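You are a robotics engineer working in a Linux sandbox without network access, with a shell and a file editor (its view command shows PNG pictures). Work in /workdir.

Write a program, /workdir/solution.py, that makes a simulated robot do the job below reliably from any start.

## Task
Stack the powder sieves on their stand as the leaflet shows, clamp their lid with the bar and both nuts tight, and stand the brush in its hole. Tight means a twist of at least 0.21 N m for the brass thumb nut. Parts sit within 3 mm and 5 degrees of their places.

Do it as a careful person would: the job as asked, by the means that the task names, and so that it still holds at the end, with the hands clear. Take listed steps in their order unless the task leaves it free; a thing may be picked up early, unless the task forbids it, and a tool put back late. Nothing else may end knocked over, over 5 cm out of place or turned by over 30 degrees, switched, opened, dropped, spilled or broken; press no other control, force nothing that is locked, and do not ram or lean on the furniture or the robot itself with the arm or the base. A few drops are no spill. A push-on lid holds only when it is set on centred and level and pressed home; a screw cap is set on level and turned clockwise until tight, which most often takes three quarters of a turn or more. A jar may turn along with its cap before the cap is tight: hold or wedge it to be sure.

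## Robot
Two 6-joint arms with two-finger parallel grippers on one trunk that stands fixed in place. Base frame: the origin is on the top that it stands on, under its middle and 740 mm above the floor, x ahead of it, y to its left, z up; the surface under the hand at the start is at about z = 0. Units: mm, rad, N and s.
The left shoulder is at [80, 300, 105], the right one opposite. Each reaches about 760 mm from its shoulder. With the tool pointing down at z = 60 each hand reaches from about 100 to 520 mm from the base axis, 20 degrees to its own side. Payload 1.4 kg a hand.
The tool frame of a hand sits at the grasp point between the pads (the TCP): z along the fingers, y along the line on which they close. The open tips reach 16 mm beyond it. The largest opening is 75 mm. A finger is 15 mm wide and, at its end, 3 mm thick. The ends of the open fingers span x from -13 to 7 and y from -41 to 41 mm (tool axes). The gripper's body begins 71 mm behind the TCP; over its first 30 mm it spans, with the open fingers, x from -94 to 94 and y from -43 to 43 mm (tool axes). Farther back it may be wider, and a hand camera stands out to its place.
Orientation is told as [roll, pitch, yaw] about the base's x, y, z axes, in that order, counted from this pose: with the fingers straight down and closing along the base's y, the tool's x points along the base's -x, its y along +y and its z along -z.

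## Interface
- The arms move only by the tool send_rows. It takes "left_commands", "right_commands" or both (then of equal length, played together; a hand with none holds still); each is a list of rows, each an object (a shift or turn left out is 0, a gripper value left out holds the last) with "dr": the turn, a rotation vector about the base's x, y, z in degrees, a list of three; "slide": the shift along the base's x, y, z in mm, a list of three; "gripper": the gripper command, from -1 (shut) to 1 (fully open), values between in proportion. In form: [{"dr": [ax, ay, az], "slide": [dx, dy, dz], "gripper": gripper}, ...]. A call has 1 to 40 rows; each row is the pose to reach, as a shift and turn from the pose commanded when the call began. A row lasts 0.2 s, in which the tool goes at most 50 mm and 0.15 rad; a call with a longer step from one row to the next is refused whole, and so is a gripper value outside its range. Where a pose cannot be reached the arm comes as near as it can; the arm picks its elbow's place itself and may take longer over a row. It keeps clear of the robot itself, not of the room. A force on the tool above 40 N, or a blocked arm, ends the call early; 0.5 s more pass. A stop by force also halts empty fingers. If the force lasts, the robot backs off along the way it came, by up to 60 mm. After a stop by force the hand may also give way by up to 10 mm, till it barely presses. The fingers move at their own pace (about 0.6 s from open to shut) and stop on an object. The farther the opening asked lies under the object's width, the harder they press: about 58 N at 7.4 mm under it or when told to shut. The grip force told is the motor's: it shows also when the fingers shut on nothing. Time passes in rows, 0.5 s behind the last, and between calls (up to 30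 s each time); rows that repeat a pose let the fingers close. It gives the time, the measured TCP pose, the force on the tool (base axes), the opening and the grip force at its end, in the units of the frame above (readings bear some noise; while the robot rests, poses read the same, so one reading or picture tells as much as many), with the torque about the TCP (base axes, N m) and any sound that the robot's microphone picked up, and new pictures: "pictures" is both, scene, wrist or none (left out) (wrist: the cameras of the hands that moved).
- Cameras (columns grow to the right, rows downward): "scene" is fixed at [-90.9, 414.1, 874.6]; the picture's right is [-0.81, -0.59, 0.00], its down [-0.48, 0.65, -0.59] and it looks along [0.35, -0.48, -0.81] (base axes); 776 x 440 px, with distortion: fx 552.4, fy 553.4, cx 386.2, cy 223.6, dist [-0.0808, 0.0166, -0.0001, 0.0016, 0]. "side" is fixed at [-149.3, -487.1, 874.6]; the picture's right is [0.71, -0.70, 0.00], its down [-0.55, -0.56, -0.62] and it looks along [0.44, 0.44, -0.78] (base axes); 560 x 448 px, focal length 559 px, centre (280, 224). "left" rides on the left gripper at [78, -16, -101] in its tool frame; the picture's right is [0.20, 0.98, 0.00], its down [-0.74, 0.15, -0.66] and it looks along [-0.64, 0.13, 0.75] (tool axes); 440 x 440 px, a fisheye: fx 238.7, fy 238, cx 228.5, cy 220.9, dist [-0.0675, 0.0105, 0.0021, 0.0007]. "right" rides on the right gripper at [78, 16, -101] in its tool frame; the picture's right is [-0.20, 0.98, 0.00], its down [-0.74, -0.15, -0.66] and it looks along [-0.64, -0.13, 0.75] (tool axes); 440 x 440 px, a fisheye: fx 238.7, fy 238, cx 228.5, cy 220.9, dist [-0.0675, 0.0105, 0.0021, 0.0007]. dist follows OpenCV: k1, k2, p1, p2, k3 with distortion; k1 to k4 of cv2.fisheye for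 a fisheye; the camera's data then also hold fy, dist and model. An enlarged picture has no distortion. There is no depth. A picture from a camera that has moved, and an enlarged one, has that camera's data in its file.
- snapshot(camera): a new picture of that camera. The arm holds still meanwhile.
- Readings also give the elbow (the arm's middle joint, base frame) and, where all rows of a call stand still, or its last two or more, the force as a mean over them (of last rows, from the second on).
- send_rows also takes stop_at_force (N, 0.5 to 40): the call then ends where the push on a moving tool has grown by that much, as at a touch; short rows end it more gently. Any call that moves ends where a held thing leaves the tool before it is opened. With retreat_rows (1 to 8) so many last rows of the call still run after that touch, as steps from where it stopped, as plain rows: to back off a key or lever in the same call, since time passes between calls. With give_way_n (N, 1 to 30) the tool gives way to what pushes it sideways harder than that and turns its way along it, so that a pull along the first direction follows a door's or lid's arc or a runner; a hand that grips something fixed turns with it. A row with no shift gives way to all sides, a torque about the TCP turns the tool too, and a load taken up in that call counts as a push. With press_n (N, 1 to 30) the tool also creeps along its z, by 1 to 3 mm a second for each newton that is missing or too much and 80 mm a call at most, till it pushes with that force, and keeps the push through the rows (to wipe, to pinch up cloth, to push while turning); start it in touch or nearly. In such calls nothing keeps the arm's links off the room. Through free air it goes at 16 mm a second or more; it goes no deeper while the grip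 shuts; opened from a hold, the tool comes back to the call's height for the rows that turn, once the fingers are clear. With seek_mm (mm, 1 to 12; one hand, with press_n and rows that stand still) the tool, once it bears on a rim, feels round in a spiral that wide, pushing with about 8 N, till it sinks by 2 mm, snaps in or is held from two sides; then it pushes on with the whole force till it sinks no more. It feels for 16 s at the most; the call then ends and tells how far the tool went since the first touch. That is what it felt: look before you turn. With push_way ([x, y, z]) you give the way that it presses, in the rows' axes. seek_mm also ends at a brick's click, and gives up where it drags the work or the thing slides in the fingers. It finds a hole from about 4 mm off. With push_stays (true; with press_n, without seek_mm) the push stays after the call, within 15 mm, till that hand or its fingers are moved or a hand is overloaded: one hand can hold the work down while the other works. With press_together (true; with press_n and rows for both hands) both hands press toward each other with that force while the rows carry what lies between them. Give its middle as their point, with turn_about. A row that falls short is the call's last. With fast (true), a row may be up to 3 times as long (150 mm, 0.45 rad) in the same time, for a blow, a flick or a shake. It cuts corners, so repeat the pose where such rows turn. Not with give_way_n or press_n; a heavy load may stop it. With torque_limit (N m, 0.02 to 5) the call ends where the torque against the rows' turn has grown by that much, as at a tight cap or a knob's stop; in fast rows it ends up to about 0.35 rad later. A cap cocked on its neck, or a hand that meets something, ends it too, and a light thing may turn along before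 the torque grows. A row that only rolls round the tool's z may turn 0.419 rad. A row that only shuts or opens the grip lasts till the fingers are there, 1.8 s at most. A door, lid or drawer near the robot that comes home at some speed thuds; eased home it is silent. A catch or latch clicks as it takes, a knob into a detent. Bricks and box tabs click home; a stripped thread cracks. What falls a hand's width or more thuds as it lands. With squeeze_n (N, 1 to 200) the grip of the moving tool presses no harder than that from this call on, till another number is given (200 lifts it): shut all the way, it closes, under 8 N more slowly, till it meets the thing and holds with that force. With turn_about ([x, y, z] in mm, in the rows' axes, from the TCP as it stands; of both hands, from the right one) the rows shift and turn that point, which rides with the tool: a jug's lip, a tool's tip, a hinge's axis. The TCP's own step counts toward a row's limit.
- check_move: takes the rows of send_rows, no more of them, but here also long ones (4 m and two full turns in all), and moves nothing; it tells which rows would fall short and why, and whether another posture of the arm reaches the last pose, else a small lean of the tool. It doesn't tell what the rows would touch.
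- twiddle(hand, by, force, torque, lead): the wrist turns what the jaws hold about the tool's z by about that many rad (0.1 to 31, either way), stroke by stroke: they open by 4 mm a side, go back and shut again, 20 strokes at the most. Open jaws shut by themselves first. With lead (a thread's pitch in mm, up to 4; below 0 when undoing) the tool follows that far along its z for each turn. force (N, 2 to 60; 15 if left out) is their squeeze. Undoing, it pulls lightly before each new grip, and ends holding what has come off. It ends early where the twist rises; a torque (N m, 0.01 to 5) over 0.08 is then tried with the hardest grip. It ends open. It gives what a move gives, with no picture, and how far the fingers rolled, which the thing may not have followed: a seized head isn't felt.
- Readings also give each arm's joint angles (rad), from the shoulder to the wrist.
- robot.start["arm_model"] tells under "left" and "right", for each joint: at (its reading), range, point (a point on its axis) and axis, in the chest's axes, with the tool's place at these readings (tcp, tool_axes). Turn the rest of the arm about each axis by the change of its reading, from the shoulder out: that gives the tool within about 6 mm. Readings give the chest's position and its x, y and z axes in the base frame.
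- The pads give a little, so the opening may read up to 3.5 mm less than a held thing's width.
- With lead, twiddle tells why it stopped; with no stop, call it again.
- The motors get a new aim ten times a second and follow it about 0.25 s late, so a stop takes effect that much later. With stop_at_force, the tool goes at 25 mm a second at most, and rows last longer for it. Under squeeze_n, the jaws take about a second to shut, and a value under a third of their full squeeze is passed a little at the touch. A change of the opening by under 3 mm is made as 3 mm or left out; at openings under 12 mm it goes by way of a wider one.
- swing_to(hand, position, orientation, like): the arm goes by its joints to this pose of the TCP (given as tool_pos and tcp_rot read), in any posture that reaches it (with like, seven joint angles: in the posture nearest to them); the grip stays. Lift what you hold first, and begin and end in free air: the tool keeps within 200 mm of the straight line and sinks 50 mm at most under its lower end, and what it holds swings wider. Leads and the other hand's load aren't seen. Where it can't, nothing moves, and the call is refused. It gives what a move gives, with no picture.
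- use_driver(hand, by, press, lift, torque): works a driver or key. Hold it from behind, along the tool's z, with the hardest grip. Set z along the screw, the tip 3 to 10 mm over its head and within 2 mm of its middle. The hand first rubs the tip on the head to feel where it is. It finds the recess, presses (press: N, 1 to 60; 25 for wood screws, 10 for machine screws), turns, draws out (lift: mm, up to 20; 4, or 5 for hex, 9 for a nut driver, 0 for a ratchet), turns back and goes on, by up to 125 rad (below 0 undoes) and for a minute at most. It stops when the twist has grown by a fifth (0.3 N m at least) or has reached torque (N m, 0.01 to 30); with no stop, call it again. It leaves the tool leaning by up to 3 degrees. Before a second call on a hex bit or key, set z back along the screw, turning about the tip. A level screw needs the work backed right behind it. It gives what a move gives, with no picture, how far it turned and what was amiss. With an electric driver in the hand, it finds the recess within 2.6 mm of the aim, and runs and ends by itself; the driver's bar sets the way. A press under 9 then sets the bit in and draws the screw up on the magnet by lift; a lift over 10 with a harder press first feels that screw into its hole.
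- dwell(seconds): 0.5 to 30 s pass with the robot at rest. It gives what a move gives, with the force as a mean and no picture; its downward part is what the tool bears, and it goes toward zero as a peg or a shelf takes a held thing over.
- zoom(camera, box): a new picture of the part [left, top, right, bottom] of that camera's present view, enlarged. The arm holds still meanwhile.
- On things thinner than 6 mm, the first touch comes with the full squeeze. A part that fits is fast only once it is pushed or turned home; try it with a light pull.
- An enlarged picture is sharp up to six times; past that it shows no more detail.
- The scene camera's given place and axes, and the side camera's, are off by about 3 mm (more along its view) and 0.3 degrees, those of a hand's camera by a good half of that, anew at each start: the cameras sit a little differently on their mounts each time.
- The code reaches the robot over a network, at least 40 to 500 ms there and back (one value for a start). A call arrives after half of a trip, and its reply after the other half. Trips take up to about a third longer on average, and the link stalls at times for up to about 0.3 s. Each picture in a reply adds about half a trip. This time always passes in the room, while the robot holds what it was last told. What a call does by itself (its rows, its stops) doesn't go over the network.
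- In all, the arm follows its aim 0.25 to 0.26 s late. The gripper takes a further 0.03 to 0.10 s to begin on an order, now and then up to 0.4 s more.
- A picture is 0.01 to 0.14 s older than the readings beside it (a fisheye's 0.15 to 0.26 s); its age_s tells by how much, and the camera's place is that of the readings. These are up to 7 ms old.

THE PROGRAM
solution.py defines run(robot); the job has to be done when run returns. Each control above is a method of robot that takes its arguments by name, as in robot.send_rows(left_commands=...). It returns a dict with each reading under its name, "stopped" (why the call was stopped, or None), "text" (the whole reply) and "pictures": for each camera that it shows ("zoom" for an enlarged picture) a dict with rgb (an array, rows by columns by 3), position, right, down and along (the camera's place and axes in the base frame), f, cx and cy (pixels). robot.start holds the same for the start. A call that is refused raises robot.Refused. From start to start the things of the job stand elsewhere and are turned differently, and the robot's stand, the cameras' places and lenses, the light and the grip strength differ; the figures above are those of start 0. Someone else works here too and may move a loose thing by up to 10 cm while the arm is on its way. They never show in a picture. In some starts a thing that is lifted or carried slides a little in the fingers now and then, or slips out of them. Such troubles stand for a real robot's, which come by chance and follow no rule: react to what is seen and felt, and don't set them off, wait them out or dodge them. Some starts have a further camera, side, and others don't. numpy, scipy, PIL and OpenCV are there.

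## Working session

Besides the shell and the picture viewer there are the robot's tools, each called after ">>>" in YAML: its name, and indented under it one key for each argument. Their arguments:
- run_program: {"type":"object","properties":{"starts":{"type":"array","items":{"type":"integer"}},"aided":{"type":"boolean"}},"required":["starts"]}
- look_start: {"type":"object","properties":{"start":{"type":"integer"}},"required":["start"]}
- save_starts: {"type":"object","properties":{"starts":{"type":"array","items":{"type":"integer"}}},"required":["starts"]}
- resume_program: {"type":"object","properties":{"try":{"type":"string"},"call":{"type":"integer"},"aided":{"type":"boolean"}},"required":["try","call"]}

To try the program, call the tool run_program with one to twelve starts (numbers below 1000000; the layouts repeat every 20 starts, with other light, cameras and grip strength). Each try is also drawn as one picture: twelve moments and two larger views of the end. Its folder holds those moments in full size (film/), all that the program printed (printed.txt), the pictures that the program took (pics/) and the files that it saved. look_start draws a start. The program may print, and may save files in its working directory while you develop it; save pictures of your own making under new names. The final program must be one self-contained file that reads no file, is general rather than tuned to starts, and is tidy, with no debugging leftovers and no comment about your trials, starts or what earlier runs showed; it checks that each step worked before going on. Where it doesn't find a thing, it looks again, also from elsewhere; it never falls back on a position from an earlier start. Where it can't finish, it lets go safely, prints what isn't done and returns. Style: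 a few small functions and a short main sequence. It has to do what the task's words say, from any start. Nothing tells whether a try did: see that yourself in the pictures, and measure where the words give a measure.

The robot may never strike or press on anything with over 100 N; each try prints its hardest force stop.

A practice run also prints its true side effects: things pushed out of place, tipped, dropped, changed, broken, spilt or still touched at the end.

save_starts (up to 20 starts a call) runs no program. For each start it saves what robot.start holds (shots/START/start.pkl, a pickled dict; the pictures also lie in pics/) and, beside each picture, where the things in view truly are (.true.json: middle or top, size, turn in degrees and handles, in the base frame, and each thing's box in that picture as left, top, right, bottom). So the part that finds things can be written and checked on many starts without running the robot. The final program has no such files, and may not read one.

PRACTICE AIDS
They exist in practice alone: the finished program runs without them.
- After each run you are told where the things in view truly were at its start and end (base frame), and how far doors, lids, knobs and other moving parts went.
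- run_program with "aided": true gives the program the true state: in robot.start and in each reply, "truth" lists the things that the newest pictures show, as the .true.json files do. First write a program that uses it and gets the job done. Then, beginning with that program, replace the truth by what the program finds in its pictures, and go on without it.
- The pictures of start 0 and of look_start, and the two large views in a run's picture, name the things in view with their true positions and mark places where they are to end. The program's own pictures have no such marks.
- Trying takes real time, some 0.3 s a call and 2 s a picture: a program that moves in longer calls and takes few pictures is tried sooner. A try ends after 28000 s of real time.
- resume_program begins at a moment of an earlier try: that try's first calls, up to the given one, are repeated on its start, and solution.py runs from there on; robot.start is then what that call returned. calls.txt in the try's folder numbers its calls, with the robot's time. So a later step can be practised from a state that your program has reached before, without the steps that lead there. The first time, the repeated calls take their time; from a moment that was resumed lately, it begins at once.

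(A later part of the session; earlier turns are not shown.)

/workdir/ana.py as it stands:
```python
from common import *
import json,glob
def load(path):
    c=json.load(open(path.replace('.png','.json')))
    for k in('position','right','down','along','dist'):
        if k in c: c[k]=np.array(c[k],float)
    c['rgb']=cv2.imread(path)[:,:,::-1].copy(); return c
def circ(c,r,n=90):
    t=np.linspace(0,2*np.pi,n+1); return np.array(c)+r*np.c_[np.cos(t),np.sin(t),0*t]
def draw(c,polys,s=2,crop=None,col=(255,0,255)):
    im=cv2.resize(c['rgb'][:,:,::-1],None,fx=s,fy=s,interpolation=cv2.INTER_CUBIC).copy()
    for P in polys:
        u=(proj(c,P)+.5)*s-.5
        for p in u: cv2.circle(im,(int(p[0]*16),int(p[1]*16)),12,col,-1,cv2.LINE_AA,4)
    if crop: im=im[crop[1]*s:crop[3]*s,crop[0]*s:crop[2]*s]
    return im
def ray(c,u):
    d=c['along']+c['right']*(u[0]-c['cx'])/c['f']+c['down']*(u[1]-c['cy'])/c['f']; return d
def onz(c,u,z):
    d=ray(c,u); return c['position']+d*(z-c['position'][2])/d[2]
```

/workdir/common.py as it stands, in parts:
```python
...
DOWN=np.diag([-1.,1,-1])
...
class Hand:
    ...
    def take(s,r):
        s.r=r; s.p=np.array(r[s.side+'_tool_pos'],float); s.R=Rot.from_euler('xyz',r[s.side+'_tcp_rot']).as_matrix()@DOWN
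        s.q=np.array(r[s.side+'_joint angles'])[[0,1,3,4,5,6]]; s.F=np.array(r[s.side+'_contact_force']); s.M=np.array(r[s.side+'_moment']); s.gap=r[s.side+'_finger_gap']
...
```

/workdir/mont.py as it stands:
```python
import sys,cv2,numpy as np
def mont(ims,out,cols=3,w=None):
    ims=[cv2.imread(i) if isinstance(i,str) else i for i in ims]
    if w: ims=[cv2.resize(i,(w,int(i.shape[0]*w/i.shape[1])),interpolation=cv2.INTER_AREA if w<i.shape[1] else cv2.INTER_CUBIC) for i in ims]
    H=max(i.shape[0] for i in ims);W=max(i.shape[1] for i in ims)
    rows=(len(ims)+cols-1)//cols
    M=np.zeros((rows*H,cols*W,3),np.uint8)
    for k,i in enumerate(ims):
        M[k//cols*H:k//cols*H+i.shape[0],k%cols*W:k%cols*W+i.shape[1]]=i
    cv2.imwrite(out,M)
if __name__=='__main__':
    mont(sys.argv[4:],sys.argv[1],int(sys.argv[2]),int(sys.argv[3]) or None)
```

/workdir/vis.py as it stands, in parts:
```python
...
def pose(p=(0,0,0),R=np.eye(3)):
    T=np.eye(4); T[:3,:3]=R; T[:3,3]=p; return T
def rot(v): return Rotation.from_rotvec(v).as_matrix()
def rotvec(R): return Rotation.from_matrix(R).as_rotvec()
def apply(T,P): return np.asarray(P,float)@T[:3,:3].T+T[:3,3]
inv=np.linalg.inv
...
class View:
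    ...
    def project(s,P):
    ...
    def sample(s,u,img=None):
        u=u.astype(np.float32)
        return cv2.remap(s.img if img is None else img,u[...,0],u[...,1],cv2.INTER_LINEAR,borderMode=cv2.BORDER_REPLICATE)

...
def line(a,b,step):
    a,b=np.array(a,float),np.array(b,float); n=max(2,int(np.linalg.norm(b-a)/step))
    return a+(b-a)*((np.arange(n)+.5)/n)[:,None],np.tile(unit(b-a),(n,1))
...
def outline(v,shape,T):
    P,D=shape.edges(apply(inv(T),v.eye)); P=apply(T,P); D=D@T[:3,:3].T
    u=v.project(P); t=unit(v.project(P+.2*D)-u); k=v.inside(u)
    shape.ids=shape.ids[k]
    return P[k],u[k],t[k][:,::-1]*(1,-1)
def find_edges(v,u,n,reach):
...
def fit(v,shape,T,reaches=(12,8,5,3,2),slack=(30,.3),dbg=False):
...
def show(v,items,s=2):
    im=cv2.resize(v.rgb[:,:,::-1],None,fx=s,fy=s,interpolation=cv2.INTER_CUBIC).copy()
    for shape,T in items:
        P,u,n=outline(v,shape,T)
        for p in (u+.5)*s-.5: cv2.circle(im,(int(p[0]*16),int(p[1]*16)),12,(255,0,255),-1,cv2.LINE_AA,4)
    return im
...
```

```bash
cd /workdir; d=$(ls -d runs/* | tail -1); cut -c1-150 $d/log.txt | grep -v '^left\|^right'; python3 mont.py v/a.png 3 0 $d/pics/*zoom.png
```

```text
ramp
1 [2.48 0.36 2.8  1.16 5.19 5.48] [ 2.22 -5.89 10.05 -3.41  4.56  5.18] [ 1.82 -1.42  0.78 -0.14 -0.01  0.  ]
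2 [1.07 0.27 4.71 1.33 5.03 5.08] [ 5.63 -3.8  10.14  0.41  8.72  9.58] [ 1.23  0.67 -1.13 -0.32  0.15  0.4 ]
3 [3.78 0.24 9.29 2.07 9.04 9.8 ] [ 4.92 -1.76  7.55  3.67  8.71  8.86] [ 0.52  0.71 -1.72  0.94  0.14 -1.32]
4 [ 7.32  1.48 11.91  5.46 11.84 14.38] [ 3.37 -1.    6.94  4.28  9.91  8.28] [ 0.98 -0.53  0.67 -0.44  0.33 -0.89]
5 [12.54  0.63 20.24  6.41 16.54 19.63] [0.15 1.85 0.61 7.33 9.21 7.03] [ 0.76  0.32 -0.66  1.61 -0.36  0.85]
6 [15.37  3.07 21.51 12.17 21.04 24.5 ] [-0.67  1.41  1.34  5.57  8.71  6.16] [ 0.93  0.88 -1.93  0.84  0.14 -0.02]
7 [14.37  8.83 17.01 22.17 24.06 23.54] [ 2.33 -2.36  7.84 -0.43  9.68 11.12] [ 0.93 -0.89  0.56 -0.16  0.11  2.94]
8 [17.27 13.73 19.17 23.65 28.52 28.47] [ 1.43 -5.25  7.68  2.09  9.23 10.19] [-0.96 -0.78 -1.59  2.36 -0.34 -0.99]
7 [16.74 11.5  23.27 21.76 28.51 27.95] [-0.04 -5.02  1.57 -0.02  5.24  6.71] [-0.44  1.45 -1.7   2.25 -0.33  1.54]
6 [15.81  9.79 23.25 21.35 26.72 29.01] [-1.11 -5.32 -0.41 -3.61  3.03  1.66] [ 0.49  1.15 -1.68  2.66  1.45  0.48]
5 [13.08  8.19 19.76 20.36 26.23 28.26] [-0.39 -5.72  1.09 -6.62 -0.48 -1.6 ] [ 0.22  0.75 -2.18  1.65 -0.05 -0.78]
4 [12.85  7.84 14.76 18.64 25.83 28.  ] [-2.15 -7.36  4.09 -8.9  -4.08 -5.34] [ 0.45  0.1  -2.18  1.37  0.34 -0.52]
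3 [14.2   2.08 14.38 15.71 25.59 27.31] [-5.5  -3.6   2.46 -9.97 -7.84 -8.65] [-0.9  -0.14 -1.81  1.3   0.58  0.17]
2 [ 8.13  2.93  8.35 15.38 21.58 19.23] [ -1.44  -6.46   6.49 -13.64  -7.83  -4.56] [ 0.17 -0.99  0.22 -0.36  0.6   1.26]
1 [ 2.94 -3.61 12.46  4.15 14.25 13.96] [ 1.76 -1.92  0.38 -6.4  -4.5  -3.3 ] [-0.63  0.55 -1.89  1.87 -0.08 -0.48]
0 [ 0.78 -1.62  9.93  1.36 10.17  9.8 ] [ 1.92 -5.91  0.92 -7.62 -4.42 -3.13] [ 0.52 -1.44 -1.35  1.65  0.    0.69]
-1 [ 3.04 -3.81  6.23 -1.72 10.82 10.01] [-2.34 -5.71  2.62 -8.54 -9.07 -7.35] [-0.74  0.76 -0.65  0.73 -0.64  0.47]
-2 [-4.   -5.35  5.85 -5.3   3.73  4.95] [ 2.7  -6.17  0.99 -8.96 -5.99 -6.29] [-0.7   0.3  -0.28  1.31  1.44  0.53]
dw [-3.26 -4.77  4.4  -4.43  3.71  4.69] [331.1 281.3 170.8]
dw [-2.78 -6.12  5.32 -5.99  3.79  4.16] [331.2 281.2 170.9]
dw [-2.8  -5.59  3.93 -5.13  3.79  4.14] [331.3 281.2 171.1]
comp 0 [-0.14  1.24  0.21] [0.03 0.02 0.15] [-4.04 -0.32 -0.47  1.12  0.39 -1.38]
comp 1 [ 0.06 -0.46  0.51] [ 0.03  0.13 -0.25] [ 2.18  2.94 -5.12  4.53  0.24 -2.14]
comp 2 [ 0.86  0.24 -0.89] [ 0.03 -0.04  0.27] [-1.06  1.91  1.37 -4.04  0.84  3.59]
comp 0 [-0.79 -0.44 -0.99] [0.08 0.44 0.07] [2.02 3.43 0.94 3.33 1.34 3.19]
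comp 1 [ 0.91 -0.04  0.01] [-0.02 -0.13  0.06] [-0.25  1.37 -1.8  -1.94 -0.22  0.88]
comp 2 [-0.19 -0.54 -0.09] [-0.09  0.15  0.06] [ 0.8   1.65 -1.18  2.08 -1.44  1.96]
comp 0 [ 0.51 -0.81 -0.85] [-0.06 -0.14  0.11] [ 1.93 -0.8   4.09 -5.76 -0.56  3.97]
comp 1 [ 0.91  0.39 -0.25] [-0.11 -0.14  0.05] [-2.55  0.94 -0.25 -3.19 -1.98 -1.5 ]
comp 2 [-0.29  0.09  0.35] [-0.11 -0.02 -0.06] [-1.26 -1.36  0.09  0.76 -2.16 -2.19]
comp 0 [-0.75  0.57  0.58] [0.14 0.2  0.16] [-0.81  0.73 -2.73  5.66  2.45  1.87]
comp 1 [-0.45 -0.93 -0.72] [-0.08 -0.03 -0.08] [ 2.56 -2.68  5.86 -3.82 -1.26  1.22]
comp 2 [ 0.55  0.67 -0.22] [0.03 0.2  0.21] [-2.52  5.03 -4.31  2.79  0.42  1.16]
comp 0 [ 0.53 -1.83 -0.38] [ 0.18  0.15 -0.08] [ 7.92  4.85 -3.51  1.43  3.25  6.35]
comp 1 [-0.17 -0.23 -0.68] [-0.06  0.26 -0.09] [ 0.32  3.05 -0.01  1.43 -1.28 -1.23]
comp 2 [ 0.73 -0.83  0.72] [ 0.07 -0.14 -0.32] [ 4.15  1.55 -4.95  1.09  1.36 -1.43]
dither [1.05 0.44 0.23] [ 0.23 -0.13  0.04] [ 0.54  2.32 -3.88 -0.36  4.29  1.04]
dither [-0.66 -0.46 -0.3 ] [ 0.01 -0.09 -0.1 ] [ 2.1  -3.95  5.42 -2.98  0.34  0.39]
dither [0.12 0.33 1.09] [ 0.04 -0.2  -0.24] [-0.1  -2.05 -2.53  1.08  0.75 -4.43]
dither [ 0.22  1.23 -0.86] [ 0.29  0.05 -0.17] [-1.    1.03  2.45 -2.16  4.75 -4.21]
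dither [0.06 0.52 0.06] [ 0.03 -0.3  -0.07] [-0.98 -4.75  4.54 -5.03  0.9  -2.35]
unreach [330, 130, 300] [ 0.33  0.34  0.71  1.96  0.88 -1.36]
```

View /workdir/v/a.png

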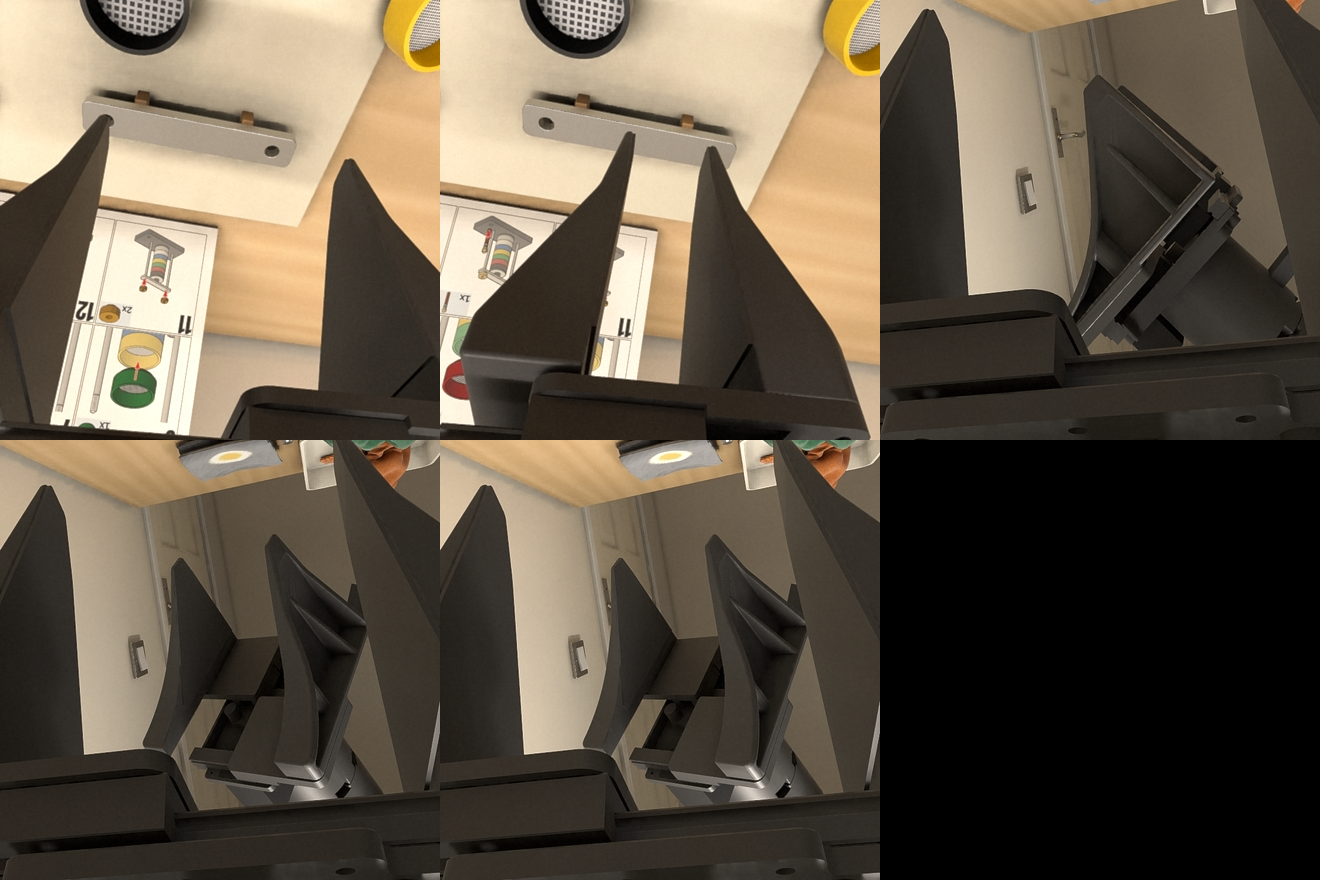

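```bash
cd /workdir; cat > t5.py <<'E'
from ana import *
from vis import *
from mont import mont
LOG=pickle.load(open('runs/006_start8/log.pkl','rb'))
def rect(r,p,R,y,s=5):
    v=View(r['pictures']['zoom']); X,Z=np.meshgrid(np.arange(-110,30,1/s),np.arange(-90,30,1/s))
    P=np.stack([X,0*X+y,Z],-1)@R.T+p
    im=v.sample(v.project(P),(255*(v.rgb[:,:,::-1]/255.)**.6).astype(np.uint8))
    for x in range(-100,30,10): cv2.line(im,((x+110)*s,0),((x+110)*s,9999),(0,255,255) if x==0 else (200,120,0),1)
    for z in range(-80,30,10): cv2.line(im,(0,(z+90)*s),(9999,(z+90)*s),(0,255,255) if z==0 else (200,120,0),1)
    return im
mont([rect(LOG[2],*LOG[2]['other'],-37.5),rect(LOG[0],LOG[0]['p'],LOG[0]['R'],37.5)],'v/a.png',2)
E
python3 t5.py
```

```text
(no output)
```

View /workdir/v/a.png

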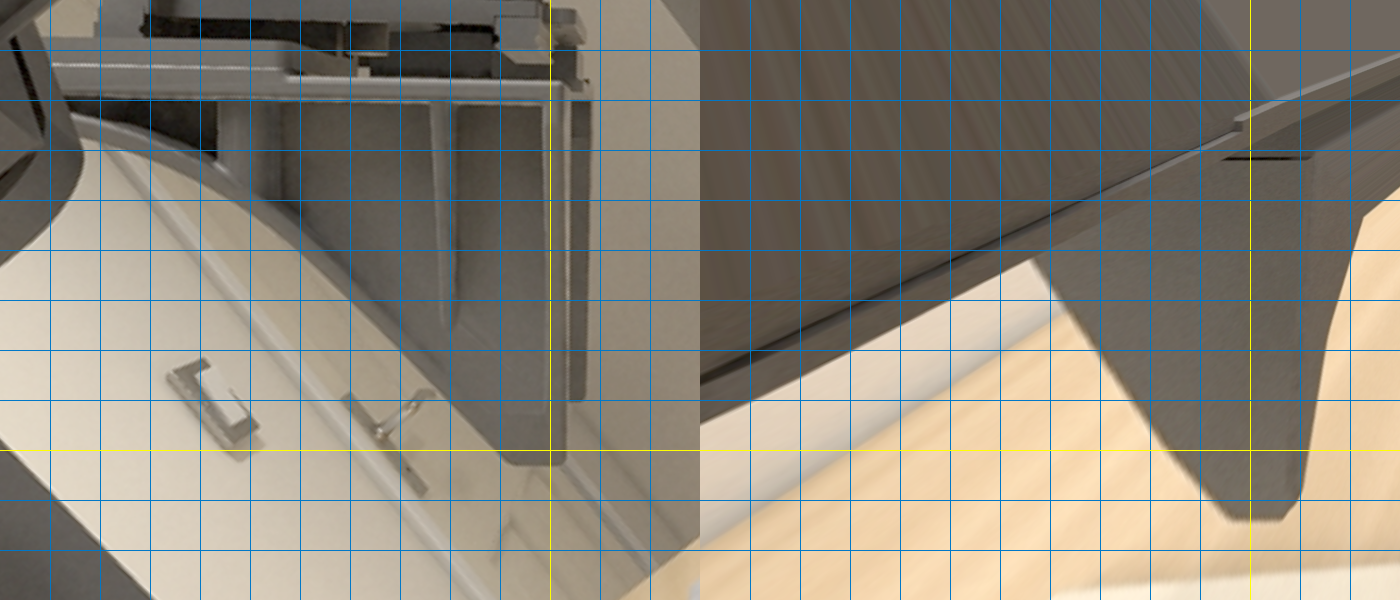

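```bash
cd /workdir
cat > t6.py <<'E'
from ana import *
from vis import *
from mont import mont
o=[]
for side in('left','right'):
    ms=[]
    for i in range(20):
        g=cv2.imread(f'shots/{i}/pics/000_{side}.png').astype(float).mean(2); ms.append(g<.5*np.percentile(g,70))
    o.append(cv2.resize((np.mean(ms,0)*255).astype(np.uint8)[160:360,50:400],None,fx=2,fy=2,interpolation=cv2.INTER_NEAREST))
cv2.imwrite('v/a.png',np.hstack(o))
E
python3 t6.py
```

```text
(no output)
```

View /workdir/v/a.png

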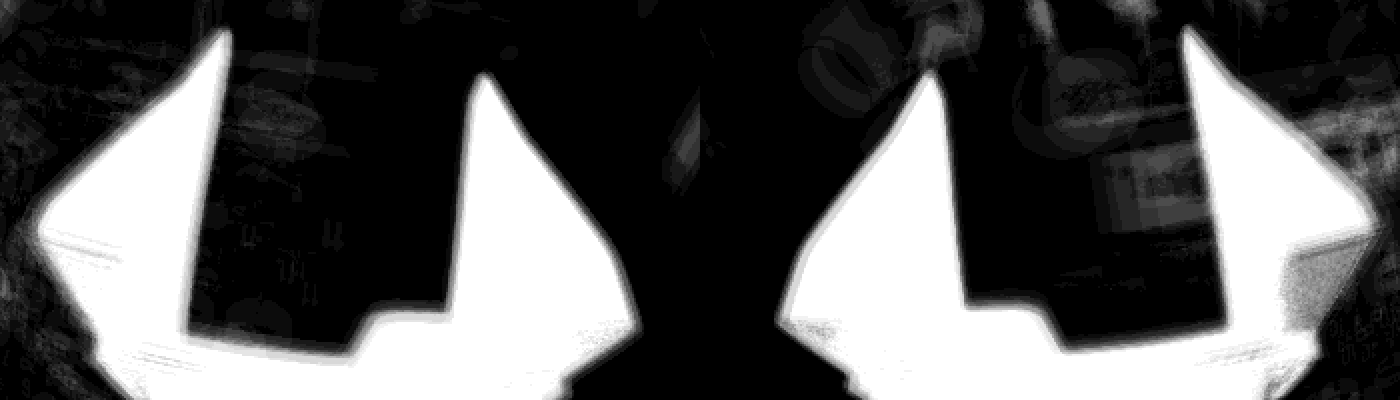

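```bash
cd /workdir; cat > t7.py <<'E'
from ana import *
from vis import *
from mont import mont
from scipy.spatial import cKDTree
class Wire:
    def __init__(s,p):
        xb,xb2,zt,xf,y1,y2,y3=p
        L=[((xb,37.5,12),(xb2,37.5,-28)),((-3,37.5,zt),(5,37.5,zt)),((xf,y1,12),(xf,y2,-4)),((xf,y2+1.3,-10),(xf,y3,-45))]
        E=[line(np.array(a)*(1,k,1),np.array(b)*(1,k,1),1) for a,b in L for k in(1,-1)]
        s.P,s.D=map(np.vstack,zip(*E)); s.i=np.concatenate([np.full(len(e[0]),i) for i,e in enumerate(E)])
    def edges(s,eye): s.ids=s.i; return s.P,s.D
p=np.array([-7,-45,16,7,40.5,43,55.])
V=[];C={'left':[],'right':[]}
for i in range(20):
    s=pickle.load(open(f'shots/{i}/start.pkl','rb'))
    for side in('left','right'):
        T=pose(s[side+'_tool_pos'],Rot.from_euler('xyz',s[side+'_tcp_rot']).as_matrix()@DOWN); v=View(s['pictures'][side])
        M=inv(T)@pose(v.eye,v.axes.T); C[side].append(np.r_[M[:3,3],np.degrees(rotvec(M[:3,:3]))]); V.append((side,v))
for k in C: print(np.mean(C[k],0),np.std(C[k],0))
for side,v in V:
    m=np.mean(C[side],0); v.eye=m[:3]; v.axes=rot(np.radians(m[3:])).T
for it in range(6):
    w0=Wire(p);H=np.eye(7)*.01;g=np.zeros(7);sh=[];sc=[]
    for side,v in V:
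        T,s=fit(v,w0,pose(),reaches=(8,5,3,2),slack=(3,.001)); sh.append(T[:3,3]); sc.append(s)
        P,u,n=outline(v,w0,T); off,st=find_edges(v,u,n,4); w=st*np.exp(-.5*(off/2.)**2); j=w.argmax(1); k=np.arange(len(P)); r=off[k,j]; w=w[k,j]
        r=r+((u-v.project(P-T[:3,3]))*n).sum(1)
        D=[]
        for d in range(7):
            q=p.copy();q[d]+=.01; w1=Wire(q); D.append(((v.project(apply(T,w1.P))-u)*n).sum(1)*100 if len(w1.P)==len(P) else 0*r)
        D=np.array(D).T; D[:,3]=0; H+=(D.T*w)@D; g+=(D.T*w)@r
    p+=np.linalg.solve(H,g); print(p,np.mean(sh,0),np.std(sh,0),np.mean(sc).round(2),np.min(sc).round(2))
print(np.array(sh)[[4,5,14,15,16]])
mont([show(V[k][1],[(Wire(p),pose(sh[k]))],2)[300:720,100:800] for k in(4,15)],'v/a.png',2)
E
python3 t7.py
```

```text
[  77.63  -16.11 -101.78  -34.36  -27.97   74.69] [0.79 0.79 0.18 0.06 0.06 0.05]
[  77.65   16.12 -100.31  -29.49  -36.25   96.81] [0.42 0.31 0.11 0.07 0.07 0.07]
[ -8.75 -36.37  14.84   7.    40.23  42.49  56.87] [-0.02 -0.14 -1.32] [1.37 1.18 1.92] 0.57 0.53
[ -8.81 -37.25  14.87   7.    40.28  42.24  57.52] [-0.05 -0.12  0.1 ] [1.34 1.2  1.92] 0.85 0.76
[ -8.83 -37.28  14.83   7.    40.29  42.25  57.56] [ 0.02 -0.12 -0.36] [1.33 1.2  1.91] 0.88 0.78
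[ -8.83 -37.28  14.83   7.    40.3   42.25  57.56] [ 0.01 -0.12 -0.38] [1.33 1.2  1.91] 0.88 0.78
[ -8.83 -37.28  14.83   7.    40.3   42.25  57.56] [ 0.01 -0.12 -0.38] [1.33 1.2  1.91] 0.88 0.78
[ -8.83 -37.28  14.83   7.    40.29  42.25  57.57] [ 0.01 -0.12 -0.38] [1.33 1.2  1.91] 0.88 0.78
[[ 2.03 -0.77 -1.48]
 [-0.99  2.45  1.2 ]
 [-1.76 -0.4  -0.26]
 [ 2.95  1.82 -0.76]
 [ 0.24 -0.93 -1.16]]
```

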